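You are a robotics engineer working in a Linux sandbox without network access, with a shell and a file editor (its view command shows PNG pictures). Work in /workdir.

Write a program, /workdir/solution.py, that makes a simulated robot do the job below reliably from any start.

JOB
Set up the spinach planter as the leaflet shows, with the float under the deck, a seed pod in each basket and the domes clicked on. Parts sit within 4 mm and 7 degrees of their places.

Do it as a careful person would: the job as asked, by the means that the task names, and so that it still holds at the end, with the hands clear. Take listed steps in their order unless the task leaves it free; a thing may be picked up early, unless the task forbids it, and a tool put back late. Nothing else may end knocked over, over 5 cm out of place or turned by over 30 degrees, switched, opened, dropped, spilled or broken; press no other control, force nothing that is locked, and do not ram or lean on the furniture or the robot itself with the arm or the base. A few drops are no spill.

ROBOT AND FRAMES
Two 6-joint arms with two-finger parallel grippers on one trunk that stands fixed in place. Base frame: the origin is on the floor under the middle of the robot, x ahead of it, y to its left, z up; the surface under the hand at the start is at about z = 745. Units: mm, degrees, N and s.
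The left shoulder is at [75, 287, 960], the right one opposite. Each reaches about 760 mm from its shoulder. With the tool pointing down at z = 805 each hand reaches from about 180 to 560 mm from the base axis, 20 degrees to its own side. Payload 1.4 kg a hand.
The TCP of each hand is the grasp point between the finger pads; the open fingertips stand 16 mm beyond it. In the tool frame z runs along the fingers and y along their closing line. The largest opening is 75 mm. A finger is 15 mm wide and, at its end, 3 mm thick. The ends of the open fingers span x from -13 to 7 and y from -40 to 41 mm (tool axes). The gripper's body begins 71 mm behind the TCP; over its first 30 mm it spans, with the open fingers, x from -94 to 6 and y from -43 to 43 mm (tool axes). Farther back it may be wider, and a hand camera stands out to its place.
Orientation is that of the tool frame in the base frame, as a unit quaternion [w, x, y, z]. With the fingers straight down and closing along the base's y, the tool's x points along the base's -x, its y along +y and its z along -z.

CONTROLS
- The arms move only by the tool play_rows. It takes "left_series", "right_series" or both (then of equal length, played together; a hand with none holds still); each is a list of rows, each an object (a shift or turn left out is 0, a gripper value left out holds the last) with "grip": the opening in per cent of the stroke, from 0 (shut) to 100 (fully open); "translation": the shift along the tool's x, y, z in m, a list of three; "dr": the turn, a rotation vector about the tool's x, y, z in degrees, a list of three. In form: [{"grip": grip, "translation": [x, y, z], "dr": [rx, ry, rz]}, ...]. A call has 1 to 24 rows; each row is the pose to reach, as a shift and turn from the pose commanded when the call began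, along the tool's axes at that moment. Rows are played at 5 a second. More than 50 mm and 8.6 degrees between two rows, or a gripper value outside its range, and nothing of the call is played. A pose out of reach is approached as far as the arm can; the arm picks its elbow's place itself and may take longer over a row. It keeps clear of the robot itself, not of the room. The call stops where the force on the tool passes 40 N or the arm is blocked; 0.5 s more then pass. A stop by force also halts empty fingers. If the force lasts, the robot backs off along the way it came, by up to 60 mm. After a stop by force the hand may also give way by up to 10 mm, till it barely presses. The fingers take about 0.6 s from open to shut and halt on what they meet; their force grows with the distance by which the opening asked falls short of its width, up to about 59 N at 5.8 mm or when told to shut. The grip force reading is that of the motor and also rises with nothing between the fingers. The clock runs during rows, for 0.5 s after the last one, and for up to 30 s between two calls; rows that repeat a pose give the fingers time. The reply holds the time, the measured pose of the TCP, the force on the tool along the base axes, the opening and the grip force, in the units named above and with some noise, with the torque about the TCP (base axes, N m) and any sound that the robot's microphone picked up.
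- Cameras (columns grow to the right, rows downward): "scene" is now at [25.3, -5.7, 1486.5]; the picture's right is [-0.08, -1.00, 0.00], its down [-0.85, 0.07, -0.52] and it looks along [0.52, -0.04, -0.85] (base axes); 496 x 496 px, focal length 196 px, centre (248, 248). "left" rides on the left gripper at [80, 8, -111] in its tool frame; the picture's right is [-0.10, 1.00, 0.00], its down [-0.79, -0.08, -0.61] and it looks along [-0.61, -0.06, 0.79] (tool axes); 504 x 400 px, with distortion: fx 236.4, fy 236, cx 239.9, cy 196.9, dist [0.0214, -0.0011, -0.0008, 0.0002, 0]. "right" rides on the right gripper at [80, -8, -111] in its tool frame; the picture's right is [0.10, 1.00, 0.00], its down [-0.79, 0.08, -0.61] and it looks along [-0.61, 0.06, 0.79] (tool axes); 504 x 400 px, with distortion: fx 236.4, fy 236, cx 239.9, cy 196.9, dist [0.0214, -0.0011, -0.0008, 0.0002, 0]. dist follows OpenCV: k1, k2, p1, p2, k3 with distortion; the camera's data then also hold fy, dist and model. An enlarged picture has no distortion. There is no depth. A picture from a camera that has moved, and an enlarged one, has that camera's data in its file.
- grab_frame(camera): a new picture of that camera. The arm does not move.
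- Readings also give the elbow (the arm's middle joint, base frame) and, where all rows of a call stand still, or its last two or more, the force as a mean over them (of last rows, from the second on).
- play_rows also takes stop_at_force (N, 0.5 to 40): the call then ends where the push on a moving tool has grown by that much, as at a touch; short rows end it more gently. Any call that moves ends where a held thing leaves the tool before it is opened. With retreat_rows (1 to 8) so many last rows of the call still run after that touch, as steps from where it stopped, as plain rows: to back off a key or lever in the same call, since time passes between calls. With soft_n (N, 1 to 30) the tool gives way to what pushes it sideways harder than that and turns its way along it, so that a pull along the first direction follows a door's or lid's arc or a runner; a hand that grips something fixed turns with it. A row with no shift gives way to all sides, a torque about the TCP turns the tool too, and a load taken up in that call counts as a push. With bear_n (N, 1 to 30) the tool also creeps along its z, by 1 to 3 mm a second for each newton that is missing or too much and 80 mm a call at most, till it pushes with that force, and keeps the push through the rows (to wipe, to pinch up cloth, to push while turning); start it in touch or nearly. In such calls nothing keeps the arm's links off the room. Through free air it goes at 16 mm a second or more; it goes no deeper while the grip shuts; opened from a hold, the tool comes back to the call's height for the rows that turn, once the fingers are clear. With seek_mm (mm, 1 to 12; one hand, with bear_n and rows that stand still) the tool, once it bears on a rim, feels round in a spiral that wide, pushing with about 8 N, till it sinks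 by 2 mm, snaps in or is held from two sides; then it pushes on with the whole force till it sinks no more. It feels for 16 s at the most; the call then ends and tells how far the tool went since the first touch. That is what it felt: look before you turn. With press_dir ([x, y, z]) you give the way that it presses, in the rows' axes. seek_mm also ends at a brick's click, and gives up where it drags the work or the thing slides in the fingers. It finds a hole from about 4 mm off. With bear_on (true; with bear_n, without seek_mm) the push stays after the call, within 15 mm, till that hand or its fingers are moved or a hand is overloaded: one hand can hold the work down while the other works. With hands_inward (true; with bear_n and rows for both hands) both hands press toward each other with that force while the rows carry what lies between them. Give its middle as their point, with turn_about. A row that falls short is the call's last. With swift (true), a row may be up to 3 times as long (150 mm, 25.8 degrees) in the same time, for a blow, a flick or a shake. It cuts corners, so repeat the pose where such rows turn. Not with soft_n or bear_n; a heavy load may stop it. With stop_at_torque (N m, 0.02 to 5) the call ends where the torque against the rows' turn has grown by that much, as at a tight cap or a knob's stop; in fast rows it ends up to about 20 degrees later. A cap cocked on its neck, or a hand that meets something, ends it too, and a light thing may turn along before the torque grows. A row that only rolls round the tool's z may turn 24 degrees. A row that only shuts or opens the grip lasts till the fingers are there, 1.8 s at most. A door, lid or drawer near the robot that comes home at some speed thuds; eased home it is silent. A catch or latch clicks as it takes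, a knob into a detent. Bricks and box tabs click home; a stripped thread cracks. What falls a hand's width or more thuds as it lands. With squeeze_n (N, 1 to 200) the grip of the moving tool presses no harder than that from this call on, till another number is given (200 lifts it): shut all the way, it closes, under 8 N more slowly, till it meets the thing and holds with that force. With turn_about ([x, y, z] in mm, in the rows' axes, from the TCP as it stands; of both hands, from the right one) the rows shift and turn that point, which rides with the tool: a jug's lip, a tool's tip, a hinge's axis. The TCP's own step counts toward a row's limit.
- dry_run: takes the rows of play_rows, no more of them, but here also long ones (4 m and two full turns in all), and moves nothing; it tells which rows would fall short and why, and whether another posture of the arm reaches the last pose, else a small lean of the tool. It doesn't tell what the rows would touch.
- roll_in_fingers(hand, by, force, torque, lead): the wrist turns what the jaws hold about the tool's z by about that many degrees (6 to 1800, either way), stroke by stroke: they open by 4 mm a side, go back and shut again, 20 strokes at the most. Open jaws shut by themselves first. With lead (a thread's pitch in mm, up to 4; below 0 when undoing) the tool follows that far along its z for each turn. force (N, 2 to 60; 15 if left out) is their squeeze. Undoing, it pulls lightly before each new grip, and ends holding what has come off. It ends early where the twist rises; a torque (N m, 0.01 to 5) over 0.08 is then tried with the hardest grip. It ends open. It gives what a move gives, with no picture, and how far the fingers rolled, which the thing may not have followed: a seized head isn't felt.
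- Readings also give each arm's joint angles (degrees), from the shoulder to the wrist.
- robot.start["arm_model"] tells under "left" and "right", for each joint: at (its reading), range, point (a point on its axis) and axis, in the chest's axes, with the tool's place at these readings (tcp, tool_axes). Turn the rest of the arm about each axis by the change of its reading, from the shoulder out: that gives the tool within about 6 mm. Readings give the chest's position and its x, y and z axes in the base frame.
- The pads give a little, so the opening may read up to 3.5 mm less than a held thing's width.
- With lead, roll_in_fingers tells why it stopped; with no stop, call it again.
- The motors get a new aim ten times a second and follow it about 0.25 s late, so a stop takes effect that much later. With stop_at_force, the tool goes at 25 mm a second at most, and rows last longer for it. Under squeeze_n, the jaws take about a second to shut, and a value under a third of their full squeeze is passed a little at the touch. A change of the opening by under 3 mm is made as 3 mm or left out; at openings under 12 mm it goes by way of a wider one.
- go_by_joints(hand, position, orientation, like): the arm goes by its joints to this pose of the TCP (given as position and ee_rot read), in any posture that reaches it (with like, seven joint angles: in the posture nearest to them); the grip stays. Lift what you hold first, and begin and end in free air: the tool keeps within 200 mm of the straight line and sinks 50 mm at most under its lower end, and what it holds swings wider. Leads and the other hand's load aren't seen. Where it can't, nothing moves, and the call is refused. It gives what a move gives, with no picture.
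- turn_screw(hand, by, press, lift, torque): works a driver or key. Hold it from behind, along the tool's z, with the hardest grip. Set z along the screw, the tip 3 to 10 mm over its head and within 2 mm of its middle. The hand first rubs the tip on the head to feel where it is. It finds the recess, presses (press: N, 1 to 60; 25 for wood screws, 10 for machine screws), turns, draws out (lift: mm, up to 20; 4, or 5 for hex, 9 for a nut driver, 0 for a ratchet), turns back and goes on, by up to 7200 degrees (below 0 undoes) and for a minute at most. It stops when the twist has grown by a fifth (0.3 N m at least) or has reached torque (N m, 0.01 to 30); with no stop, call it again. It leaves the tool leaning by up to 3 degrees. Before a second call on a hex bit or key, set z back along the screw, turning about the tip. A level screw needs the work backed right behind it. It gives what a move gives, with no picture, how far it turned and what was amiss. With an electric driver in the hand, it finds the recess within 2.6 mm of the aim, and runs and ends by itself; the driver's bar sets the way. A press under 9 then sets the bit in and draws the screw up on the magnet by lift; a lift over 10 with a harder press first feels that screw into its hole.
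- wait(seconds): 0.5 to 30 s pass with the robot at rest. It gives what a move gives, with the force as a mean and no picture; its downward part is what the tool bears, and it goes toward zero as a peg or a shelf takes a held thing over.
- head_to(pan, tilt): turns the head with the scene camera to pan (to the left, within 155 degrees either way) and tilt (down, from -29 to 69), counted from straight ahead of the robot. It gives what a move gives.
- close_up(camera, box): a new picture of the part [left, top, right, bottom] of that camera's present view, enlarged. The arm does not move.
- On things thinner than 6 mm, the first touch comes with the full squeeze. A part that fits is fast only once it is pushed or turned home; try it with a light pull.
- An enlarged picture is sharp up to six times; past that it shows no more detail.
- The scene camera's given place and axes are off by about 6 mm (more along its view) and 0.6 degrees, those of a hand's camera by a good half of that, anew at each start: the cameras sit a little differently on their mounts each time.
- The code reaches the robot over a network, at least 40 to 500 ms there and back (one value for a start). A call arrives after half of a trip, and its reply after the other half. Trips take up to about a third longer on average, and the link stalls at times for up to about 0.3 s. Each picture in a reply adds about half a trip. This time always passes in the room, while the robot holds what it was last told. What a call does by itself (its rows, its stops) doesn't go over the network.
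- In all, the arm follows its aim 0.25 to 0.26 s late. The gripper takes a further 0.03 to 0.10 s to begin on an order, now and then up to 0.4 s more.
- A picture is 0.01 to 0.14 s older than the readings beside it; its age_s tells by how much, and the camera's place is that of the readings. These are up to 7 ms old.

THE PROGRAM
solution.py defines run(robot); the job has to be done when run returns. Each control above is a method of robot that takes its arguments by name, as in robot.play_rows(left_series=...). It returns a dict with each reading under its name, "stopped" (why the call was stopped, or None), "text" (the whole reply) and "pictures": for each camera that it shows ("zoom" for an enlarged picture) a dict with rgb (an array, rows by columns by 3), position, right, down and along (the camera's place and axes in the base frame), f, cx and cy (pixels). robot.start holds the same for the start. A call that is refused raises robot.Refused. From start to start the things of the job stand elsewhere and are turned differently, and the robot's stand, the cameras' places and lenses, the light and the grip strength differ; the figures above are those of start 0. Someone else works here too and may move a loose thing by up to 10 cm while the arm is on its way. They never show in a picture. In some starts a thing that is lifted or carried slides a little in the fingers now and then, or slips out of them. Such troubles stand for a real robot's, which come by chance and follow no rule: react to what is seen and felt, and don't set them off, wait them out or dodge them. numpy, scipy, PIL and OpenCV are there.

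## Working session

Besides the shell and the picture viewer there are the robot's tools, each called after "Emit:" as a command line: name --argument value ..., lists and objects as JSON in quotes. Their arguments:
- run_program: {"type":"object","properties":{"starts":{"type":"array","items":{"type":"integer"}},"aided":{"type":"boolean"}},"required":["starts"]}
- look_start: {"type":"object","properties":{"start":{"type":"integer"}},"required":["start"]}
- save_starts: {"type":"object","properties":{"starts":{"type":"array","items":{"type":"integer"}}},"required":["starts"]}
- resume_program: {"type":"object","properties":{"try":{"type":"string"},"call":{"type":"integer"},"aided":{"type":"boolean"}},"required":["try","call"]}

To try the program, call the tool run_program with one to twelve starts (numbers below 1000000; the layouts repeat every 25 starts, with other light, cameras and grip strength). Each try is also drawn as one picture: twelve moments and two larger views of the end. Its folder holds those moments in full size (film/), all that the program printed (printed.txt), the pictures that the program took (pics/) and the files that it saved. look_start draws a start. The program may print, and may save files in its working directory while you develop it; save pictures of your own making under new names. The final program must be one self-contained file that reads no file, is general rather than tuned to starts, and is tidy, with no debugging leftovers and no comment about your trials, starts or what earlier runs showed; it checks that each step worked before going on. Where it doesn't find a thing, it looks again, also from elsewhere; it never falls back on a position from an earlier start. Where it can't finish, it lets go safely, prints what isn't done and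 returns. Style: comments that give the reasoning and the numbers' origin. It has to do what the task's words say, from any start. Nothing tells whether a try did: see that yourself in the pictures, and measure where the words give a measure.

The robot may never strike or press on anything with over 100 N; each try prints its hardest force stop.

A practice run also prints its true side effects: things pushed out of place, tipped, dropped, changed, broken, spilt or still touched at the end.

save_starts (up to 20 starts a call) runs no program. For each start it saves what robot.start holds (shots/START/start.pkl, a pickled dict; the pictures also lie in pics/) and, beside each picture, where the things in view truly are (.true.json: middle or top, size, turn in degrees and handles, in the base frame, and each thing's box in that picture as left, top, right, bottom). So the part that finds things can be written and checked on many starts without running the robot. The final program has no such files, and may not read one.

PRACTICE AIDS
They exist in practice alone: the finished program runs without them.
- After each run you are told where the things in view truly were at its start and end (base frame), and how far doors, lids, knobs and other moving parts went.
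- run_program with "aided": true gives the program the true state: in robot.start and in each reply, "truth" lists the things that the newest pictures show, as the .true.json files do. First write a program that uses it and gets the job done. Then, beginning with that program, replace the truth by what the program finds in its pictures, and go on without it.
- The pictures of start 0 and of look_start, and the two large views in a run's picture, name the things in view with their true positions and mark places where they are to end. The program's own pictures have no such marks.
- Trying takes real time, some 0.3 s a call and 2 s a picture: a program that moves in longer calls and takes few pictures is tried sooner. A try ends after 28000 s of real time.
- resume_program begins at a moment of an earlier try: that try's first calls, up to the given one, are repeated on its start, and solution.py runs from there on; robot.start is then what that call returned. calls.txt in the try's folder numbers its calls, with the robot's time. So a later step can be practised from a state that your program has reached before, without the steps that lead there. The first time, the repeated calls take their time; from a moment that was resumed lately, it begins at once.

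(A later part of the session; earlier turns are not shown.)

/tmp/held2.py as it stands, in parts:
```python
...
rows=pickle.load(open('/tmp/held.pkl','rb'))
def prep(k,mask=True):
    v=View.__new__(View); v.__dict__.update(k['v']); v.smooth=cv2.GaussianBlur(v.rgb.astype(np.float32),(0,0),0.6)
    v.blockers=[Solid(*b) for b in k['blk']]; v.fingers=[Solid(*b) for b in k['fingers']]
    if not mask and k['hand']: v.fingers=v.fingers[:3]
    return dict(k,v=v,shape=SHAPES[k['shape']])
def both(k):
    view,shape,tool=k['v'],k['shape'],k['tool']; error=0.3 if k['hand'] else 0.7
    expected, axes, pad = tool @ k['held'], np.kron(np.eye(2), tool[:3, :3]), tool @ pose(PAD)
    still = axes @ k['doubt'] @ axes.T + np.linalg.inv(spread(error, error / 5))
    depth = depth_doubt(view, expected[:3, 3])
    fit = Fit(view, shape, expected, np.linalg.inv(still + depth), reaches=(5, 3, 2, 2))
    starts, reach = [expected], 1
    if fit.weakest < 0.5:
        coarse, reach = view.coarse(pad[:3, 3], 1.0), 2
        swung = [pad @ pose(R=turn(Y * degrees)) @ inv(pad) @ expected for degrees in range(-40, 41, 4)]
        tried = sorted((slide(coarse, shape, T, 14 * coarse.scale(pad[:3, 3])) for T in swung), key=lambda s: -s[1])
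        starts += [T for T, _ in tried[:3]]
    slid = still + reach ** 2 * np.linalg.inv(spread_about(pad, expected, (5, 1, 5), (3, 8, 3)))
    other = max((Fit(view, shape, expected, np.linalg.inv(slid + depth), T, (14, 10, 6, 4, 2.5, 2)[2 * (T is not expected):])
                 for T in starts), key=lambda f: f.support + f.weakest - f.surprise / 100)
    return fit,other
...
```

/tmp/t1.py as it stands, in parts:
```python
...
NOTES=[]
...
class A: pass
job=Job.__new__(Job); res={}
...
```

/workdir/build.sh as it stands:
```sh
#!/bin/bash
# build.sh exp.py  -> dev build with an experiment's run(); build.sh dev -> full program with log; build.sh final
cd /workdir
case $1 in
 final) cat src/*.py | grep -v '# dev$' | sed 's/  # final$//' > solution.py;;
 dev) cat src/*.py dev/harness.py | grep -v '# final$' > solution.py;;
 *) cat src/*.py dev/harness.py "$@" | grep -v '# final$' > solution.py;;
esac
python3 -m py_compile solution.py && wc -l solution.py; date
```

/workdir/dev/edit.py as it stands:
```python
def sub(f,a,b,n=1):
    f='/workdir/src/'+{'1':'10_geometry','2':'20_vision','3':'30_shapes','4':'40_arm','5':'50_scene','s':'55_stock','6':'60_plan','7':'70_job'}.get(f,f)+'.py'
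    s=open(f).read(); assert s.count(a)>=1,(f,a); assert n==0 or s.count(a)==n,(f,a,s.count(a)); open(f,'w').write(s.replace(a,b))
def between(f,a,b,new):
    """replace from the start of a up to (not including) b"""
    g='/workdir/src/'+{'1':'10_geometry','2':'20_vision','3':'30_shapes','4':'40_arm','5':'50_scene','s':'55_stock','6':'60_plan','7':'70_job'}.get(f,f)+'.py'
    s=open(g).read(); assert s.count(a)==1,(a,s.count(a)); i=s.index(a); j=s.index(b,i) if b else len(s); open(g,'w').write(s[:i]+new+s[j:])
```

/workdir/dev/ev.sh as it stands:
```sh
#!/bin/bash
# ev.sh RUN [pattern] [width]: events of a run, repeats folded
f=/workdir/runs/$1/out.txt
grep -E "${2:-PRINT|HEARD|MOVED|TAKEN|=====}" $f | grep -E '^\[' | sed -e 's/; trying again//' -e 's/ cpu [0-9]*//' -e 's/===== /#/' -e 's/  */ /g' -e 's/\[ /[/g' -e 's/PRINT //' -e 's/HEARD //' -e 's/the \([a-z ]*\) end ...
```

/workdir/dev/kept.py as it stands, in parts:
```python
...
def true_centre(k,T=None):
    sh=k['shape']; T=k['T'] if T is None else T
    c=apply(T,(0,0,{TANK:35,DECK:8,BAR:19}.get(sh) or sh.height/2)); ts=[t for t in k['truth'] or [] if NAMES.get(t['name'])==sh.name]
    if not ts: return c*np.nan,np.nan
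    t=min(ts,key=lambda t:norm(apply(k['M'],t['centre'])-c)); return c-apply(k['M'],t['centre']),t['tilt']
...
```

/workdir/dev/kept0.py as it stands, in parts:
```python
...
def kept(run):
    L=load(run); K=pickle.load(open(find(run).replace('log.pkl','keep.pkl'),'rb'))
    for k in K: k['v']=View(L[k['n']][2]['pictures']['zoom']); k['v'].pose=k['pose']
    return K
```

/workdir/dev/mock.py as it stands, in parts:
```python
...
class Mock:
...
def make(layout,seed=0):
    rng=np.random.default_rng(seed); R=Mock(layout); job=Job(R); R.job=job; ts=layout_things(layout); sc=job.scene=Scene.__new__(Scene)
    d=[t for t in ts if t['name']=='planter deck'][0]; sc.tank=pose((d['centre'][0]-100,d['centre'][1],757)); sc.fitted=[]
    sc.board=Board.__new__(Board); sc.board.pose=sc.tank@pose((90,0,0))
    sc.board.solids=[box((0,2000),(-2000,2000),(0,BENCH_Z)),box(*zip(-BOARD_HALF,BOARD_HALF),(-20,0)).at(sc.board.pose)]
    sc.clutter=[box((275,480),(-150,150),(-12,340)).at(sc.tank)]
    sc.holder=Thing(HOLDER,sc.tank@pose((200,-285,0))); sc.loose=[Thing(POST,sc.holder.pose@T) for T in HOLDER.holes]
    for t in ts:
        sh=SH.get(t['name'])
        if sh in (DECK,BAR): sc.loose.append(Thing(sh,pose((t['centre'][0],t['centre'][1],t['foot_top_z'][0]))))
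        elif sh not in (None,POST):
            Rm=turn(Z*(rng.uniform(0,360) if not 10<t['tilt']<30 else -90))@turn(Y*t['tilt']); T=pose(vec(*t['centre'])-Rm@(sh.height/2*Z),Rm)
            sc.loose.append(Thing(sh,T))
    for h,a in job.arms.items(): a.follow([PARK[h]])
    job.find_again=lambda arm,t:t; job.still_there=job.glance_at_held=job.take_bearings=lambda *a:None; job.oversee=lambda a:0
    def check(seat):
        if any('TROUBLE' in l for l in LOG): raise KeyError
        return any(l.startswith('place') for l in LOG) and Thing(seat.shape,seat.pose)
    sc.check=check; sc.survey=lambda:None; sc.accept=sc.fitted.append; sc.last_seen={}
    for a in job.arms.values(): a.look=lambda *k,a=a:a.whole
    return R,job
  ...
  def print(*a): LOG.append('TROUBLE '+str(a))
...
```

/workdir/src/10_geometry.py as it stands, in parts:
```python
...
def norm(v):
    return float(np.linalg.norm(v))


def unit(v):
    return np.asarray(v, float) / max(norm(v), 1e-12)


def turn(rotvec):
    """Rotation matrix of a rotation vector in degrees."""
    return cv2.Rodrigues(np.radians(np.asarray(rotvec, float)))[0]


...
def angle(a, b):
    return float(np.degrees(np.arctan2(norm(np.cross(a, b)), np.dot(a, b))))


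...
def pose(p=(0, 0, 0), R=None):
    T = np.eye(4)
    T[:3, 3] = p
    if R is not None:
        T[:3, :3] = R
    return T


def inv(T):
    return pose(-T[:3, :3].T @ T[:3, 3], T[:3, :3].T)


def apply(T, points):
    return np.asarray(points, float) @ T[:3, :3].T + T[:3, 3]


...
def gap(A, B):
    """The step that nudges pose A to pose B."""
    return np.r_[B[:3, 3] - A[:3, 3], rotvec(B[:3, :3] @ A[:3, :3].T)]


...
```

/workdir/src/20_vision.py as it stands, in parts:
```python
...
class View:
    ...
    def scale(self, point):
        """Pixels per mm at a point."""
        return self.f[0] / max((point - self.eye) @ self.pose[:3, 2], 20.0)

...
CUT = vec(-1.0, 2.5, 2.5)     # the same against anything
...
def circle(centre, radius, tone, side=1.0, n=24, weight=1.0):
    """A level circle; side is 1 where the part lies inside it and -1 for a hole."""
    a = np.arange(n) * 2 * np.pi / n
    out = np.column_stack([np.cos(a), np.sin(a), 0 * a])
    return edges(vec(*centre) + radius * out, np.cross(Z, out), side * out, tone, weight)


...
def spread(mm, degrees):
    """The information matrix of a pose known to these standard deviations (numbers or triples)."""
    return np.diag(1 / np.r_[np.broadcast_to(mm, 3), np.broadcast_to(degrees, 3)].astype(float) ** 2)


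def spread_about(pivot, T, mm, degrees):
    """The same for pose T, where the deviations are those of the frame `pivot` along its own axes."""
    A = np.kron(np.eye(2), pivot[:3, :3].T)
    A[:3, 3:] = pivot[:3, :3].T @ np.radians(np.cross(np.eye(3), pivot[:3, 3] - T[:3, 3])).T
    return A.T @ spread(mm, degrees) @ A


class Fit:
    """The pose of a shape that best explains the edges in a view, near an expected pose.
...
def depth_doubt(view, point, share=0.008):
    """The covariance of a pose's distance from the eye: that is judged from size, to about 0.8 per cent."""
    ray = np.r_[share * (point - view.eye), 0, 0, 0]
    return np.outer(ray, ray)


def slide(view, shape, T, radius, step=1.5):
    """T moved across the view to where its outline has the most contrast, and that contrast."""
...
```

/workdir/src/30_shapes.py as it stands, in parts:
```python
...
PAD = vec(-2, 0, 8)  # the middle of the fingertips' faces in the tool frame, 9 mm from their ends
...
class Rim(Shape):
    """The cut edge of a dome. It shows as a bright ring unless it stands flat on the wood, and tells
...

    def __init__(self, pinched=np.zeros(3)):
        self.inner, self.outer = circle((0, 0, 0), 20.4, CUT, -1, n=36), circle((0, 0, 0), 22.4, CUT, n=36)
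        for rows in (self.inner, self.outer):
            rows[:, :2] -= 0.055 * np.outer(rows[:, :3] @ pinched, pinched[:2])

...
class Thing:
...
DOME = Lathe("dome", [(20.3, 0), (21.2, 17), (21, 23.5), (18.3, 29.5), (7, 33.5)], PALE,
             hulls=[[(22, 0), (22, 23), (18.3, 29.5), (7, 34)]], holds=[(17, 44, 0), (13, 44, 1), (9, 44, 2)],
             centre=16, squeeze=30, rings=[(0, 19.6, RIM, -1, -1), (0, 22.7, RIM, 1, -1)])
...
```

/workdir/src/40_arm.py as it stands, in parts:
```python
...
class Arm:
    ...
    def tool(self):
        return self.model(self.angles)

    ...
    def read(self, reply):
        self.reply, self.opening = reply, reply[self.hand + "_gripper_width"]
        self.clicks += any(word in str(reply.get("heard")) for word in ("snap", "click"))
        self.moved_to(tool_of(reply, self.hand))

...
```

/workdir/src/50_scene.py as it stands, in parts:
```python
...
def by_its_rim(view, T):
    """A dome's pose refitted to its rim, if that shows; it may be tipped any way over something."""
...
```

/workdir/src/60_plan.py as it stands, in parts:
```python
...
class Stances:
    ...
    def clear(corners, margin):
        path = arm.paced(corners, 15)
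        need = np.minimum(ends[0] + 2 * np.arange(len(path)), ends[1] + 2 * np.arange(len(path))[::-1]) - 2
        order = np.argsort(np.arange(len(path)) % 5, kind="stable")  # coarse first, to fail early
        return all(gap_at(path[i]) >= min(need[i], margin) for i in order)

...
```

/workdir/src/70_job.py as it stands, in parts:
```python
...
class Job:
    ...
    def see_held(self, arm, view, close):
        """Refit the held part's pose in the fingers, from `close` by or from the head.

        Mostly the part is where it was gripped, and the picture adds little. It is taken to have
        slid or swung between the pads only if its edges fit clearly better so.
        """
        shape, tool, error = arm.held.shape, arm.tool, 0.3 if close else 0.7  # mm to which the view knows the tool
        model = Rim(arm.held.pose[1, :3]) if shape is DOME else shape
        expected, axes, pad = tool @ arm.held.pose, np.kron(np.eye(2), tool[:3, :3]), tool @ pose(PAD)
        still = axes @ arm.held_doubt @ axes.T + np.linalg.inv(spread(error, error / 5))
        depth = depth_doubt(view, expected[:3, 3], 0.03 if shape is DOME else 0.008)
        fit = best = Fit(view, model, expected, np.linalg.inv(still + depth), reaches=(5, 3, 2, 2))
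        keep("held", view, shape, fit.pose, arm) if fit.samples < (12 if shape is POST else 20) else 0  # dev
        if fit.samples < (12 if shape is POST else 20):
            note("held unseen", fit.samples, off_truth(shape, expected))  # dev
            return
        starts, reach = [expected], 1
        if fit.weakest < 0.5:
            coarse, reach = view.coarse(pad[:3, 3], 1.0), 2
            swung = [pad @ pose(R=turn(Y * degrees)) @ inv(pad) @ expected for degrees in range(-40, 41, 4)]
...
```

```bash
cd /workdir && cat > /tmp/t3.py <<'EOF'
exec(open('/tmp/held2.py').read().split("def both")[0])
out=[]
for i,r in enumerate(rows):
    if r['shape']!='dome' or not r['hand']: continue
    k=prep(r,False); v=k['v']; tool=k['tool']; T=tool@k['held']; 
    prior=np.linalg.inv(np.linalg.inv(spread_about(tool@pose(PAD),T,(5,1,5),(3,8,3)))+depth_doubt(v,T[:3,3],.03))
    f=Fit(v,Rim(k['held'][1,:3]),T,prior,reaches=(8,5,3,2,2)); g=gap(T,f.pose); R=tool[:3,:3]; ray=unit(T[:3,3]-v.eye); up=np.cross(ray,R[:,1])
    e0,t=true_centre(k,T); e1,_=true_centre(k,f.pose); lean=np.degrees(np.arctan2(-k['held'][0,2],-k['held'][2,2]))
    out.append([i,lean,apply(inv(k['held']),PAD)[2],g[:3]@ray,g[:3]@up,g[:3]@R[:,1],g[3:]@R[:,1],f.support,e0@up,e1@up,e0@R[:,1],e1@R[:,1],angle(T[:3,2],Z),angle(f.pose[:3,2],Z),t])
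o=np.array(out,float); np.set_printoptions(precision=1,suppress=True,linewidth=200); print('i lean padz ray up side tilt sup e0up e1up e0side e1side t0 t1 true'); print(o[abs(o[:,8])<12])
EOF
python3 /tmp/t3.py
```

```text
i lean padz ray up side tilt sup e0up e1up e0side e1side t0 t1 true
[[  16.    29.7   17.    -0.7    1.6   -0.4   -3.4    0.9   -0.1    0.9    0.6    0.4    0.4    3.1    4. ]
 [  54.    -0.2   17.3   -1.2    2.4    0.6    1.2    0.8   -1.5    1.1    1.2    1.8    0.5    1.3    0. ]
 [  55.    -0.2   17.1   -0.8    2.1    0.2    1.3    0.9   -2.6   -0.2   -0.6   -0.4    0.1    1.3    0. ]
 [  56.    -0.2   17.1   -0.7    2.1    0.     1.2    0.8   -2.8   -0.4   -0.4   -0.4    0.2    1.3    1. ]
 [  57.     0.    17.    -0.5    2.1   -0.     0.8    0.9   -1.5    0.8   -1.4   -1.5    0.1    0.8    1. ]
 [  58.     0.1   17.4   -0.7    2.7    0.5    1.7    0.8   -1.5    1.7    0.9    1.4    0.6    1.4    0. ]
 [  59.    -0.1   19.1   -1.9    2.2    0.8    1.5    0.9   -2.3    0.3   -0.2    0.2    0.4    2.1    1. ]
 [  64.    10.    21.    -1.     3.9    0.9    0.8    0.9   10.4   14.5  -79.2  -78.7    0.3    2.1    0. ]
 [  65.     9.4   19.8   -0.8    2.     0.6    1.3    0.9   10.1   12.4  -80.9  -80.7    0.4    2.1    0. ]
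 [  66.  -180.    18.5   -7.6    0.5   -0.     0.6    0.5    0.6    1.    -0.2    0.2  105.8  104.8  106. ]
 [  67.    39.8   18.6   -1.9    0.8    1.     2.     0.7    0.4    1.5   -1.3   -0.5    0.6    2.3    2. ]
 [  68.    40.5   17.9   -2.1    0.3    0.3    2.3    0.7    1.7    2.2   -1.9   -1.6    0.2    2.5    2. ]
 [  69.    41.4   17.8    0.     0.4   -0.1    1.7    0.9    0.2    0.7    0.1   -0.     0.2    1.8    1. ]
 [  70.    41.7   17.8    0.1    0.3   -0.1    1.3    0.8    0.6    1.1   -0.8   -0.8    0.3    1.3    1. ]
 [  71.    -0.    16.5    5.1    1.8    0.3    8.5    0.6   -1.7    2.     0.7    1.9    0.3    9.1    1. ]
 [ 105.  -179.8   20.3   -0.6    0.     0.5   -1.3    0.8   11.6   11.9  -51.8  -50.8   90.2   89.     0. ]
 [ 107.    30.    22.2   -5.     3.1    1.6    1.3    0.8   -2.2    1.1   -1.3   -0.5    0.2    3.     2. ]
 [ 108.    30.1   20.5   -2.6    1.9    1.4    0.2    0.8   -1.2    0.7   -1.8   -0.9    0.1    1.3    1. ]
 [ 109.    29.8   19.9   -3.6    1.3    1.1    0.8    0.9    0.4    1.8   -1.9   -1.     0.3    1.3    1. ]
 [ 110.    29.8   19.6   -3.3    1.8    0.8    0.6    0.8   -1.1    0.8   -1.7   -0.7    0.1    1.1    1. ]
 [ 128.    -0.2   17.    -3.7    0.8    0.7    0.8    0.6    2.     3.    -0.6   -0.     0.6    0.6    1. ]
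 [ 129.     9.8   17.1   -1.     4.2    0.5   -1.2    0.9   -4.    -0.1   -0.2    0.5    0.3    1.3    2. ]
 [ 130.    22.6   15.    -1.9    1.4    0.2    1.3    1.    -1.6    0.    -0.1   -0.4    0.     2.3    2. ]
 [ 131.    -0.3   15.9   -0.7   -0.7   -0.3   -0.4    0.2    0.6   -0.2    2.3    1.7    0.7    1.6   25. ]
 [ 132.    -0.5   16.   -10.4    0.8   -0.4    0.     0.2   -0.7    0.     1.8    1.     0.3    1.4   23. ]
 [ 133.     0.1   16.    -8.5    1.5    0.7    4.8    0.7   -1.6    1.1    0.9    1.6    0.2    4.6    4. ]
 [ 134.    30.1   19.    -0.6    3.4    0.9   -3.     0.9   10.    13.   -40.4  -39.8    0.3    2.9    0. ]
 [ 188.   -10.3   16.    -1.7    2.1    1.3    1.4    0.8   -2.7   -0.2   -0.2    0.7    0.3    1.9    1. ]
 [ 189.     0.2   17.7   -2.5    2.1    1.1    1.6    0.9   -0.5    2.1    0.9    1.9    0.6    1.8    1. ]
 [ 190.     0.    18.3   -2.5    1.2    1.     1.4    0.9   -1.6   -0.    -1.1   -0.     0.6    1.8    0. ]
 [ 251.     0.1   17.3   -3.4    2.1    0.1    2.4    0.8   -1.     1.6   -2.5   -2.2    0.5    2.     1. ]
 [ 252.    -0.1   20.    -2.1    2.1    0.     1.1    0.9   -0.8    1.5    0.9    0.8    0.6    1.6    0. ]
 [ 257.   -20.    19.    -2.5    1.1   -0.3    2.8    0.8   -2.2   -0.4    0.4    0.1    0.4    2.8    2. ]
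 [ 258.   -17.9   18.3   -1.6    1.5   -0.5   -0.4    0.8    0.     1.5    0.6    0.3    0.3    0.7    3. ]
 [ 319.   -10.4   19.2   -0.7    1.7    1.4    1.     0.7   -1.6    0.3   -0.6    0.3    0.1    2.1    1. ]
 [ 320.   -10.4   18.6   -0.5    0.9    0.9    1.5    0.8   -0.3    1.    -0.1    0.3    0.4    2.4    1. ]
 [ 321.   -10.4   18.3   -0.4    0.9    0.5    1.5    0.9   -0.5    0.8    0.4    0.5    0.5    2.4    1. ]
 [ 322.   -10.4   18.2   -1.2    0.9    0.3    2.3    0.8   -0.1    1.4    0.3    0.3    0.3    2.6    1. ]
 [ 325.    -0.3   18.1   -2.8    2.6    1.1    1.9    0.9   -2.1    1.     0.9    1.7    0.5    2.6    1. ]
 [ 326.    -0.2   17.2   -1.9    2.1    0.5    1.5    0.9   -0.4    2.     1.7    1.9    0.3    1.7    1. ]
 [ 327.    -0.2   16.8   -1.5    2.     0.3    1.5    0.9   -1.     1.5    1.4    1.4    0.4    1.8    1. ]
 [ 328.    -0.2   16.5   -1.2    2.     0.2    1.7    0.9   -0.7    1.8    1.9    1.8    0.3    2.3    1. ]
 [ 329.    -0.2   18.    -1.9    2.6    1.3    1.7    0.9   -2.2    0.8    1.2    2.2    0.4    2.5    1. ]
 [ 330.    -0.1   17.2   -0.1    2.     0.7    0.8    0.9    0.2    2.4    2.6    3.     4.3    5.1    5. ]
 [ 331.    -0.2   17.     0.2    1.9    0.4    1.     0.9    2.8    5.     5.8    6.     4.9    5.3    5. ]
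 [ 332.    -0.2   16.8    0.5    1.9    0.2    0.9    0.9    2.3    4.5    6.5    6.7    5.5    5.6    6. ]
 [ 333.    -0.1   17.3   -0.2    3.     1.3    1.     0.9   -2.3    0.9    2.6    3.9    5.4    5.5    6. ]
 [ 334.    -0.2   16.8   -1.7    2.3    0.2    2.2    0.8    0.5    3.3    0.1    0.4    0.5    2.5    1. ]
 [ 335.    -0.5   16.8   -1.6    2.1    0.1    2.3    0.8    1.9    4.5    1.4    1.6    0.3    2.4    1. ]
 [ 336.    -0.7   16.8   -1.6    2.     0.     2.4    0.8    1.4    3.9    0.5    0.6    0.5    2.4    1. ]
 [ 337.    -0.3   19.9    0.6    2.8    1.7    0.5    0.8    4.4    7.4   11.9   13.3    9.1    9.9    9. ]]
```

```bash
cd /workdir && cat > /tmp/t4.py <<'EOF'
exec(open('/tmp/held2.py').read().split("def both")[0])
KH=[prep(r,False) for i,r in enumerate(rows) if r['shape']=='dome' and r['hand'] and i not in (131,132,71,66,105)]
KS=sum((kept(run,['again'],['dome']) for run in ['022_start%d'%s for s in (1,2,4)]),[])
KS=[k for k in KS if 10<true_centre(k)[1]<21 and norm(true_centre(k)[0])<8]
def note(*a): pass
def off_truth(*a): return ''
R0=Rim
for z0,z1 in ((0,0),(1,1),(2,2),(1,0),(2,0),(-1,-1)):
    class Rim(R0):
        def __init__(s,*a): R0.__init__(s,*a); s.inner[:,2]=z0; s.outer[:,2]=z1
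    out=[]
    for k in KH:
        v=k['v']; tool=k['tool']; T=tool@k['held']
        prior=np.linalg.inv(np.linalg.inv(spread_about(tool@pose(PAD),T,(5,1,5),(3,8,3)))+depth_doubt(v,T[:3,3],.03))
        f=Fit(v,Rim(k['held'][1,:3]),T,prior,reaches=(8,5,3,2,2)); g=gap(T,f.pose); R=tool[:3,:3]; ray=unit(T[:3,3]-v.eye); up=np.cross(ray,R[:,1])
        e0,t=true_centre(k,T); e1,_=true_centre(k,f.pose)
        if norm(e0)<6: out.append([g[:3]@ray,g[:3]@up,g[3:]@R[:,1],f.support,e1@up,e1@ray,e1[2],e0[2]])
    o=np.array(out); print(z0,z1,np.median(o,0).round(2),'again',np.median([true_centre(k,by_its_rim(k['v'],k['T']))[0] for k in KS],0).round(1))
print(np.median([true_centre(k)[0] for k in KS],0).round(1))
EOF
python3 /tmp/t4.py
```

```text
0 0 [-1.57  2.02  1.4   0.84  1.08 -2.4   2.73  0.49] again [ 0.6 -1.2 -0.2]
1 1 [-0.78  1.48  1.41  0.84  0.43 -1.59  1.66  0.49] again [ 0.6 -0.6 -0.7]
2 2 [ 0.07  0.95  1.46  0.84 -0.11 -0.77  0.7   0.49] again [ 0.5 -0.  -1.2]
1 0 [ 0.09  1.5   2.13  0.85  0.66 -0.89  1.07  0.49] again [ 0.6 -1.1 -1.1]
2 0 [ 1.65  1.    2.51  0.81  0.15  0.57 -0.47  0.49] again [ 0.6 -1.4 -2.8]
-1 -1 [-2.42  2.59  1.38  0.84  1.71 -3.2   3.73  0.49] again [ 0.6 -1.8  0.3]
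[0.1 0.9 0.1]
```

```bash
cd /workdir && cat > /tmp/e2.py <<'EOF'
exec(open('/workdir/dev/edit.py').read())
sub('3','circle((0, 0, 0), 20.4, CUT, -1, n=36), circle((0, 0, 0), 22.4, CUT, n=36)','circle(1.7 * Z, 20.4, CUT, -1, n=36), circle(1.7 * Z, 22.4, CUT, n=36)')
sub('3','0.055 * np.outer(rows[:, :3] @ pinched, pinched[:2])','0.055 * np.outer(rows[:, :2] @ pinched, pinched)')
sub('3','pinched=np.zeros(3)','pinched=np.zeros(2)')
sub('7','Rim(arm.held.pose[1, :3])','Rim(arm.held.pose[1, :2])')
sub('7','''        depth = depth_doubt(view, expected[:3, 3], 0.03 if shape is DOME else 0.008)
''','''        depth = depth_doubt(view, expected[:3, 3])
        if shape is DOME:  # a pinched rim is neither quite round nor flat
            depth = 9 * depth + np.linalg.inv(spread(0.8, 1.3))
''')
EOF
python3 /tmp/e2.py; python3 /tmp/t1.py 2>&1 | grep dome; sed -i 's/job.oversee=lambda a:0/job.oversee=lambda a:0; job.scene.find_tank=lambda v:0/' dev/mock.py; timeout 550 python3 dev/mock.py 2 2>&1 | tail -20
```

```text
71 022_start2 905 dome True SLID e 8.2->3.1 tilt 0.3->1.7 (1.0) [(0.24, 0.13, 12, 3.4)]
132 022_start4 479 dome True SLID e 4.0->1.7 tilt 0.3->20.8 (23.0) [(0.16, 0.05, 8, 2.2)]
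323 021_start9 528 dome True SLID e 415.1->417.3 tilt 0.5->2.1 (0.0) [(0.53, 0.22, 27, 8.5)]
('dome', np.True_) 47 [2.7 2.5 0.7 0.4] [6.2 4.7 2.2 1.4]
layout 2 [ 316. -130.  757.]
   | dome | meet [ 433.4 -117.9  939.7] [  2.1  17.1 137.1 -37.9 -55.3  57.5] [-30.7  60.8  54.2  47.8  65.2 -97.9] hold [-0.  0. 17.] 40
268 2016 43
```

```bash
cd /workdir && cat > /tmp/t5.py <<'EOF'
exec(open('/tmp/t1.py').read().split("for i,r in")[0])
for i in (129,131,132,134,191):
    r=rows[i]; k=prep(r,False); a=A(); a.tool=k['tool']; a.held=Thing(k['shape'],k['held']); a.held_doubt=k['doubt']; NOTES.clear()
    try: job.see_held(a,k['v'],True)
    except BadGrip: print('BAD')
    print(i,NOTES,angle((a.tool@a.held.pose)[:3,2],Z),true_centre(k,a.tool@a.held.pose))
EOF
python3 /tmp/t5.py
```

```text
129 [('held', 0.94, 0.79, 48, 5.9, array([ 2.16, -1.54,  1.8 , -1.28, -0.29, -0.06]), 'slid', 0.94, 0.78, array([ 2.17, -1.55,  1.79, -1.33, -0.28, -0.13]), '')] 0.8202975390902993 (array([-1.87,  1.86, -0.5 ]), 2)
131 [('held', 0.22, 0.1, 11, 2.1, array([ 1.52, -1.11,  1.72,  0.34,  0.89,  0.08]), 'slid', 0.53, 0.02, array([ -8.89,  13.12, -19.86,   6.78,   6.67,  -0.19]), '')] 0.696441145148866 (array([-1.99, -1.42,  2.46]), 25)
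132 [('held', 0.16, 0.05, 8, 2.2, array([ 0.1 , -1.6 ,  3.94,  0.96,  1.06,  0.08]), 'slid', 0.93, 0.62, array([-6.32,  4.14, -1.36,  4.74, 21.09,  4.52]), ''), ('TAKEN as slid', '')] 20.828864495531985 (array([-1.64, -0.04,  0.45]), 23)
134 [('held', 0.87, 0.66, 45, 4.9, array([ 0.25,  1.53,  1.59,  2.75, -1.38,  0.06]), 'slid', 0.88, 0.7, array([ 0.32,  1.6 ,  1.54,  2.83, -1.39,  0.05]), '')] 1.5801223535612465 (array([ -2.03, -57.63,  38.81]), 0)
191 [('held', 0.98, 0.91, 50, 4.2, array([ 2.09, -0.81,  1.46, -0.25, -0.35, -0.02]), 'slid', 0.98, 0.9, array([ 2.09, -0.79,  1.5 , -0.2 , -0.37, -0.07]), '')] 1.042768415987998 (array([ 59.35, -57.66,  44.25]), 0)
```

```bash
cd /workdir && cat > /tmp/e2.py <<'EOF'
exec(open('/workdir/dev/edit.py').read())
between('7','        starts, reach = [expected], 1\n','        note("held", round','''        starts, reach = [(expected, (14, 10, 6, 4, 2.5, 2))], 1
        if fit.weakest < 0.5:
            coarse, reach = view.coarse(pad[:3, 3], 1.0), 2
            swung = [pad @ pose(R=turn(Y * degrees)) @ inv(pad) @ expected for degrees in range(-40, 41, 4)]
            tried = sorted((slide(coarse, shape, T, 14 * coarse.scale(pad[:3, 3])) for T in swung), key=lambda s: -s[1])
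            starts += [(T, (6, 4, 2.5, 2)) for T, _ in tried[:3]] + [(T, starts[0][1]) for T in swung[::2] if shape is DOME]
        slid = still + reach ** 2 * np.linalg.inv(spread_about(pad, expected, (5, 1, 5), (3, 8, 3)))
        other = max((Fit(view, model, expected, np.linalg.inv(slid + depth), *start) for start in starts),
                    key=lambda f: (f.support + f.weakest) * min(f.samples / fit.samples + 0.3, 1) - f.surprise / 100)
''')
EOF
python3 /tmp/e2.py; python3 /tmp/t1.py 2>&1 | grep dome; ./build.sh dev
```

```text
71 022_start2 905 dome True SLID e 8.2->3.1 tilt 0.3->1.7 (1.0) [(0.24, 0.13, 12, 3.4)]
131 022_start4 470 dome True SLID e 3.5->3.2 tilt 0.7->22.3 (25.0) [(0.22, 0.1, 11, 2.1)]
132 022_start4 479 dome True SLID e 4.0->1.7 tilt 0.3->20.7 (23.0) [(0.16, 0.05, 8, 2.2)]
323 021_start9 528 dome True SLID e 415.1->417.4 tilt 0.5->2.3 (0.0) [(0.53, 0.22, 27, 8.5)]
('dome', np.True_) 47 [2.7 2.5 0.7 0.4] [6.2 4.7 2.2 1.4]
2535 solution.py
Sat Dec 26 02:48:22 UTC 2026
```

Emit:
run_program --starts '[1,3,4,11,5,6]' --aided true

```text
start 1: the program ran to its end; ended at 1198 s after 660 calls; force stops 0; side effects: none; picture: runs/023_start1/film.png
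truly, at the start (base frame, mm): water float middle [424.0, -336.0, 792.0], turned 156.0 degrees; planter deck middle [466.0, 70.0, 775.0], turned -90.0 degrees; net basket middle [529.0, 491.0, 763.0], turned -179.0 degrees; spinach seed pod middle [284.0, 402.0, 776.0], turned -180.0 degrees; net basket middle [358.0, 413.0, 784.0], turned -20.0 degrees; net basket middle [410.0, 329.0, 784.0], turned -102.0 degrees; spinach seed pod middle [537.0, 317.0, 788.0], turned -172.0 degrees; net basket middle [454.0, 477.0, 762.0], turned -42.0 degrees; lamp post middle [566.0, -178.0, 857.0], turned -90.0 degrees; lamp post middle [566.0, -252.0, 857.0], turned -90.0 degrees; grow light bar middle [561.0, 70.0, 776.0], turned -90.0 degrees; grow dome middle [574.0, -332.0, 768.0], turned 127.0 degrees; grow dome middle [317.0, -331.0, 768.0], turned 14.0 degrees; grow dome middle [387.0, -262.0, 774.0], turned 177.0 degrees; grow dome middle [494.0, -303.0, 774.0], turned -137.0 degrees; planter tank middle [366.0, 70.0, 792.0], turned -90.0 degrees
truly, at the end (base frame, mm): water float middle [366.0, -46.0, 808.0], turned -175.0 degrees; planter deck middle [366.0, 70.0, 827.0], turned -90.0 degrees; net basket middle [368.0, 178.0, 822.0], turned 15.0 degrees; spinach seed pod middle [366.0, 8.0, 830.0], turned 134.0 degrees; net basket middle [366.0, 9.0, 822.0], turned -59.0 degrees; spinach seed pod middle [367.0, 122.0, 830.0], turned -124.0 degrees; net basket middle [366.0, 66.0, 822.0], turned -132.0 degrees; spinach seed pod middle [365.0, 66.0, 830.0], turned 132.0 degrees; net basket middle [366.0, 122.0, 822.0], turned 135.0 degrees; spinach seed pod middle [367.0, 178.0, 830.0], turned 99.0 degrees; lamp post middle [366.0, -94.0, 877.0], turned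 -59.0 degrees; lamp post middle [366.0, 234.0, 877.0], turned -60.0 degrees; grow light bar middle [366.0, 69.0, 972.0], turned -90.0 degrees; grow dome middle [366.0, 9.0, 861.0], turned -59.0 degrees; grow dome middle [368.0, 178.0, 861.0], turned 146.0 degrees; grow dome middle [366.0, 66.0, 861.0], turned 162.0 degrees
The planter is set up.

start 3: the program ran to its end; ended at 1199 s after 724 calls; force stops 0; side effects: none; picture: runs/023_start3/film.png
truly, at the start (base frame, mm): water float middle [413.0, -335.0, 792.0], turned 29.0 degrees; planter deck middle [516.0, 70.0, 775.0], turned -90.0 degrees; net basket middle [432.0, 389.0, 784.0], turned 165.0 degrees; spinach seed pod middle [331.0, 359.0, 776.0], turned -87.0 degrees; net basket middle [558.0, 479.0, 772.0], turned -66.0 degrees; spinach seed pod middle [544.0, 362.0, 788.0], turned -52.0 degrees; net basket middle [645.0, 301.0, 784.0], turned -177.0 degrees; spinach seed pod middle [374.0, 367.0, 788.0], turned 67.0 degrees; net basket middle [374.0, 468.0, 772.0], turned -124.0 degrees; lamp post middle [616.0, -178.0, 857.0], turned -90.0 degrees; lamp post middle [616.0, -252.0, 857.0], turned -90.0 degrees; grow light bar middle [611.0, 70.0, 776.0], turned -90.0 degrees; grow dome middle [543.0, -203.0, 774.0], turned 116.0 degrees; grow dome middle [427.0, -260.0, 774.0], turned -36.0 degrees; grow dome middle [471.0, -175.0, 774.0], turned -90.0 degrees; grow dome middle [579.0, -381.0, 762.0], turned 13.0 degrees
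truly, at the end (base frame, mm): water float middle [416.0, -44.0, 808.0], turned 45.0 degrees; planter deck middle [415.0, 69.0, 827.0], turned -90.0 degrees; net basket middle [415.0, 63.0, 822.0], turned 128.0 degrees; spinach seed pod middle [415.0, 63.0, 830.0], turned -112.0 degrees; net basket middle [414.0, 119.0, 822.0], turned -135.0 degrees; spinach seed pod middle [414.0, 119.0, 830.0], turned -102.0 degrees; net basket middle [416.0, 175.0, 822.0], turned 105.0 degrees; spinach seed pod middle [416.0, 9.0, 830.0], turned 70.0 degrees; net basket middle [415.0, 9.0, 822.0], turned -150.0 degrees; spinach seed pod middle [416.0, 175.0, 830.0], turned 139.0 degrees; lamp post middle [416.0, -94.0, 877.0], turned -61.0 degrees; lamp post middle [416.0, 234.0, 877.0], turned -105.0 degrees; grow light bar middle [416.0, 70.0, 972.0], turned -90.0 degrees; grow dome middle [415.0, 9.0, 861.0], turned -112.0 degrees; grow dome middle [414.0, 119.0, 861.0], turned -46.0 degrees; grow dome middle [415.0, 63.0, 861.0], turned -89.0 degrees
the dome ended 9 mm above and 3 mm beside its place; trying again
the dome ended 7 mm above and 1 mm beside its place; trying again
the dome ended 9 mm above and 3 mm beside its place; trying again
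the dome ended 6 mm above and 1 mm beside its place; trying again
the fingers met something on their way to the dome; trying again
The planter is set up.

start 4: the program ran to its end; ended at 1897 s after 1184 calls; force stops 0; side effects: sp dome4 is still touched; picture: runs/023_start4/film.png
truly, at the start (base frame, mm): water float middle [259.0, -390.0, 804.0], turned -28.0 degrees; planter deck middle [416.0, -130.0, 775.0], turned -90.0 degrees; net basket middle [375.0, 123.0, 784.0], turned 139.0 degrees; spinach seed pod middle [231.0, 230.0, 776.0], turned 19.0 degrees; net basket middle [323.0, 220.0, 784.0], turned 120.0 degrees; spinach seed pod middle [549.0, 277.0, 776.0], turned 8.0 degrees; net basket middle [539.0, 124.0, 784.0], turned 97.0 degrees; spinach seed pod middle [450.0, 108.0, 788.0], turned 24.0 degrees; net basket middle [401.0, 279.0, 763.0], turned 6.0 degrees; spinach seed pod middle [259.0, 161.0, 788.0], turned -18.0 degrees; lamp post middle [516.0, -378.0, 857.0], turned -90.0 degrees; lamp post middle [516.0, -452.0, 857.0], turned -90.0 degrees; grow light bar middle [511.0, -130.0, 776.0], turned -90.0 degrees; grow dome middle [416.0, -532.0, 768.0], turned 157.0 degrees; grow dome middle [247.0, -502.0, 770.0], turned 140.0 degrees; grow dome middle [393.0, -384.0, 774.0], turned -89.0 degrees
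truly, at the end (base frame, mm): water float middle [315.0, -244.0, 808.0], turned 2.0 degrees; planter deck middle [316.0, -129.0, 827.0], turned -90.0 degrees; net basket middle [315.0, -191.0, 822.0], turned 44.0 degrees; spinach seed pod middle [316.0, -134.0, 830.0], turned 47.0 degrees; net basket middle [316.0, -134.0, 822.0], turned 90.0 degrees; spinach seed pod middle [315.0, -76.0, 830.0], turned -38.0 degrees; net basket middle [315.0, -77.0, 822.0], turned 47.0 degrees; spinach seed pod middle [316.0, -21.0, 830.0], turned -23.0 degrees; net basket middle [315.0, -21.0, 822.0], turned 135.0 degrees; spinach seed pod middle [315.0, -192.0, 830.0], turned -7.0 degrees; lamp post middle [516.0, -378.0, 857.0], turned -90.0 degrees; lamp post middle [516.0, -453.0, 857.0], turned -94.0 degrees; grow light bar middle [511.0, -130.0, 776.0], turned -90.0 degrees; grow dome middle [315.0, -77.0, 861.0], turned -147.0 degrees; grow dome middle [316.0, -134.0, 861.0], turned 48.0 degrees; grow dome middle [315.0, -21.0, 861.0], turned 0.0 degrees
; trying again
the dome does not come into line; trying again
the dome ended 14 mm above and 7 mm beside its place; trying again
the dome ended 13 mm above and 9 mm beside its place; trying again
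the dome ended 13 mm above and 8 mm beside its place; trying again
the dome ended 13 mm above and 9 mm beside its place; trying again
the dome ended 11 mm above and 10 mm beside its place; trying again
the dome ended 15 mm above and 6 mm beside its place; trying again
Giving up: a dome is still not in its place.
Not done: dome, post, post, light bar
the dome ended 15 mm above and 7 mm beside its place

start 11: the program ran to its end; ended at 1504 s after 867 calls; force stops 0; side effects: none; picture: runs/023_start11/film.png
truly, at the start (base frame, mm): water float middle [280.0, -606.0, 756.0], turned 174.0 degrees; planter deck middle [416.0, -130.0, 775.0], turned -90.0 degrees; net basket middle [329.0, 181.0, 784.0], turned -47.0 degrees; spinach seed pod middle [409.0, 261.0, 776.0], turned 34.0 degrees; net basket middle [543.0, 280.0, 772.0], turned 50.0 degrees; spinach seed pod middle [223.0, 142.0, 776.0], turned 53.0 degrees; net basket middle [406.0, 187.0, 784.0], turned -163.0 degrees; spinach seed pod middle [340.0, 270.0, 776.0], turned -116.0 degrees; net basket middle [284.0, 285.0, 763.0], turned 6.0 degrees; spinach seed pod middle [396.0, 92.0, 788.0], turned 20.0 degrees; lamp post middle [516.0, -378.0, 857.0], turned -90.0 degrees; lamp post middle [516.0, -452.0, 857.0], turned -90.0 degrees; grow light bar middle [511.0, -130.0, 776.0], turned -90.0 degrees; grow dome middle [453.0, -411.0, 774.0], turned 2.0 degrees; grow dome middle [301.0, -401.0, 774.0], turned -7.0 degrees; grow dome middle [362.0, -487.0, 774.0], turned 110.0 degrees
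truly, at the end (base frame, mm): water float middle [317.0, -247.0, 808.0], turned -37.0 degrees; planter deck middle [319.0, -132.0, 827.0], turned -91.0 degrees; net basket middle [317.0, -193.0, 822.0], turned -138.0 degrees; spinach seed pod middle [320.0, -25.0, 830.0], turned 5.0 degrees; net basket middle [319.0, -81.0, 822.0], turned 6.0 degrees; spinach seed pod middle [317.0, -194.0, 830.0], turned 68.0 degrees; net basket middle [319.0, -137.0, 822.0], turned -177.0 degrees; spinach seed pod middle [319.0, -82.0, 830.0], turned -131.0 degrees; net basket middle [319.0, -25.0, 822.0], turned -115.0 degrees; spinach seed pod middle [318.0, -137.0, 830.0], turned 50.0 degrees; lamp post middle [320.0, 32.0, 877.0], turned -34.0 degrees; lamp post middle [316.0, -296.0, 877.0], turned -90.0 degrees; grow light bar middle [317.0, -131.0, 972.0], turned -91.0 degrees; grow dome middle [317.0, -193.0, 861.0], turned 26.0 degrees; grow dome middle [319.0, -81.0, 861.0], turned 24.0 degrees; grow dome middle [319.0, -25.0, 861.0], turned -129.0 degrees
hing on their way to the dome; trying again
the dome ended 8 mm above and 0 mm beside its place; trying again
the fingers met something on their way to the dome; trying again
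the post is not where it was seen; trying again
the post is not where it was seen; trying again
the post is not where it was seen; trying again
the post is not where it was seen; trying again
the post is not where it was seen; trying again
the post is not where it was seen; trying again
the post is not where it was seen; trying again
the post ended 12 mm above and 4 mm beside its place; trying again
The planter is set up.

start 5: the program ran to its end; ended at 1031 s after 695 calls; force stops 0; side effects: none; picture: runs/023_start5/film.png
truly, at the start (base frame, mm): water float middle [624.0, -485.0, 792.0], turned -116.0 degrees; planter deck middle [516.0, -80.0, 775.0], turned -90.0 degrees; net basket middle [329.0, 145.0, 772.0], turned -122.0 degrees; spinach seed pod middle [649.0, 224.0, 788.0], turned 169.0 degrees; net basket middle [353.0, 319.0, 772.0], turned 137.0 degrees; spinach seed pod middle [474.0, 335.0, 757.0], turned -171.0 degrees; net basket middle [565.0, 376.0, 773.0], turned 4.0 degrees; spinach seed pod middle [456.0, 148.0, 788.0], turned 92.0 degrees; net basket middle [477.0, 204.0, 784.0], turned -53.0 degrees; spinach seed pod middle [370.0, 256.0, 788.0], turned -88.0 degrees; lamp post middle [616.0, -328.0, 857.0], turned -90.0 degrees; lamp post middle [616.0, -402.0, 857.0], turned -90.0 degrees; grow light bar middle [611.0, -80.0, 776.0], turned -90.0 degrees; grow dome middle [387.0, -485.0, 768.0], turned -176.0 degrees; grow dome middle [561.0, -497.0, 762.0], turned 27.0 degrees; grow dome middle [425.0, -361.0, 774.0], turned 156.0 degrees
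truly, at the end (base frame, mm): water float middle [415.0, -195.0, 808.0], turned -40.0 degrees; planter deck middle [416.0, -79.0, 827.0], turned -90.0 degrees; net basket middle [415.0, -141.0, 822.0], turned -154.0 degrees; spinach seed pod middle [416.0, -28.0, 830.0], turned 94.0 degrees; net basket middle [415.0, -84.0, 822.0], turned 106.0 degrees; spinach seed pod middle [415.0, 28.0, 830.0], turned 147.0 degrees; net basket middle [415.0, 28.0, 822.0], turned 116.0 degrees; spinach seed pod middle [415.0, -84.0, 830.0], turned 45.0 degrees; net basket middle [416.0, -28.0, 822.0], turned -70.0 degrees; spinach seed pod middle [415.0, -140.0, 830.0], turned -74.0 degrees; lamp post middle [416.0, -244.0, 877.0], turned -60.0 degrees; lamp post middle [416.0, 84.0, 877.0], turned -15.0 degrees; grow light bar middle [416.0, -80.0, 972.0], turned -90.0 degrees; grow dome middle [416.0, -28.0, 861.0], turned -15.0 degrees; grow dome middle [415.0, -141.0, 861.0], turned 88.0 degrees; grow dome middle [415.0, 28.0, 861.0], turned 168.0 degrees
The planter is set up.

start 6: the program ran to its end; ended at 911 s after 657 calls; force stops 0; side effects: none; picture: runs/023_start6/film.png
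truly, at the start (base frame, mm): water float middle [357.0, -180.0, 804.0], turned -68.0 degrees; planter deck middle [466.0, 70.0, 775.0], turned -90.0 degrees; net basket middle [288.0, 473.0, 772.0], turned -35.0 degrees; spinach seed pod middle [496.0, 352.0, 788.0], turned -27.0 degrees; net basket middle [273.0, 389.0, 772.0], turned -48.0 degrees; spinach seed pod middle [531.0, 490.0, 776.0], turned 12.0 degrees; net basket middle [648.0, 366.0, 762.0], turned 78.0 degrees; spinach seed pod middle [546.0, 404.0, 788.0], turned 58.0 degrees; net basket middle [373.0, 302.0, 784.0], turned 96.0 degrees; spinach seed pod middle [494.0, 413.0, 788.0], turned 176.0 degrees; lamp post middle [566.0, -178.0, 857.0], turned -90.0 degrees; lamp post middle [566.0, -252.0, 857.0], turned -90.0 degrees; grow light bar middle [561.0, 70.0, 776.0], turned -90.0 degrees; grow dome middle [295.0, -323.0, 768.0], turned -108.0 degrees; grow dome middle [431.0, -250.0, 774.0], turned 128.0 degrees; grow dome middle [537.0, -331.0, 768.0], turned 67.0 degrees
truly, at the end (base frame, mm): water float middle [366.0, -46.0, 808.0], turned -65.0 degrees; planter deck middle [366.0, 70.0, 827.0], turned -90.0 degrees; net basket middle [365.0, 10.0, 822.0], turned -64.0 degrees; spinach seed pod middle [365.0, 64.0, 830.0], turned -50.0 degrees; net basket middle [366.0, 65.0, 822.0], turned -75.0 degrees; spinach seed pod middle [367.0, 122.0, 830.0], turned -64.0 degrees; net basket middle [365.0, 177.0, 822.0], turned 45.0 degrees; spinach seed pod middle [365.0, 177.0, 830.0], turned -15.0 degrees; net basket middle [367.0, 121.0, 822.0], turned 66.0 degrees; spinach seed pod middle [365.0, 10.0, 830.0], turned 159.0 degrees; lamp post middle [366.0, -94.0, 877.0], turned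 -59.0 degrees; lamp post middle [366.0, 234.0, 877.0], turned -75.0 degrees; grow light bar middle [365.0, 69.0, 972.0], turned -90.0 degrees; grow dome middle [367.0, 121.0, 861.0], turned -71.0 degrees; grow dome middle [365.0, 10.0, 861.0], turned 157.0 degrees; grow dome middle [365.0, 177.0, 861.0], turned -129.0 degrees
the dome is not where it was seen; trying again
the post is not where it was seen; trying again
The planter is set up.
```

```bash
cd /workdir; for s in 1 3 4 11 5 6; do echo "== $s"; dev/ev.sh 023_start$s "" 70; done
```

```text
== 1
[199] #4 basket | [214] slid [-1.1 -1.6 2. ] t1 | [368] #10 dome | [417] snap | [421] #11 dome | [461] snap | [465] #12 dome | [506] snap | [510] #13 dome | [555] snap | [626] #16 light bar | [660] The planter is set up. | 
== 3
[53] #0 float | [67] slid [-0.4 1.2 1.1] t1 | [330] #10 dome | [384] snap | [388] #11 dome | [427] snap | [431] #12 dome | [459] dome +9/3 | [472] dome +7/1 | [488] dome +9/3 | [502] dome +6/1 | [551] snap | [555] #13 dome | [565] the fingers met something on their way to the dome | [607] snap | [676] #16 light bar | [724] The planter is set up. | 
== 4
[54] #0 float | [110] no float is in sight | [420] #10 dome | [447] dome +11/1 | [462] dome +12/1 | [477] dome +12/2 | [492] dome +9/1 | [515] slid [6.8 -0.2 -8.9] t1 | [530] dome +8/3 | [636] dome +14/7 | [651] dome +14/5 | [666] dome +14/4 | [681] dome +13/7 | [730] snap | [734] #11 dome | [772] snap | [776] #12 dome | [793] slid [-1. 2.5 -0.2] t14 | [805] dome +8/2 | [823] dome +8/5 | [851] snap | [855] #13 dome | [874] the dome sits askew | [899] nopass dome | [930] the dome is not seen where the fingers should have it | [955] nopass dome | [1033] the dome sits askew | [1086] the dome does not come into line | [1119] dome +12/5 | [1133] the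 dome does not come into line | [1158] dome +14/7 | [1162] dome +13/9 | [1166] dome +13/8 | [1170] dome +13/9 | [1174] dome +11/10 | [1178] dome +15/6 | [1178] Giving up: a dome is still not in its place. | [1178]  | [1183] dome +15/7 | 
== 11
[54] #0 float | [70] slid [2. -15.2 -4.1] t46 | [85] slid [0.9 5.1 2.5] t3 | [384] #10 dome | [427] snap | [431] #11 dome | [468] snap | [472] #12 dome | [480] the dome is no longer under the hand | [491] the fingers met something on their way to the dome | [530] dome +8/0 | [557] snap | [561] #13 dome | [570] the fingers met something on their way to the dome | [608] snap | [612] #14 post | [619] the post is not where it was seen | [751] post +12/4 | [826] #16 light bar | [867] The planter is set up. | 
== 5
[234] #5 basket | [265] slid [0.5 1.9 2. ] t1 | [397] #10 dome | [440] snap | [445] #11 dome | [488] snap | [493] #12 dome | [535] snap | [539] #13 dome | [577] snap | [652] #16 light bar | [695] The planter is set up. | 
== 6
[359] #10 dome | [404] snap | [408] #11 dome | [414] the dome is not where it was seen | [458] snap | [462] #12 dome | [503] snap | [507] #13 dome | [545] snap | [581] #15 post | [587] the post is not where it was seen | [620] #16 light bar | [657] The planter is set up. | 
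```

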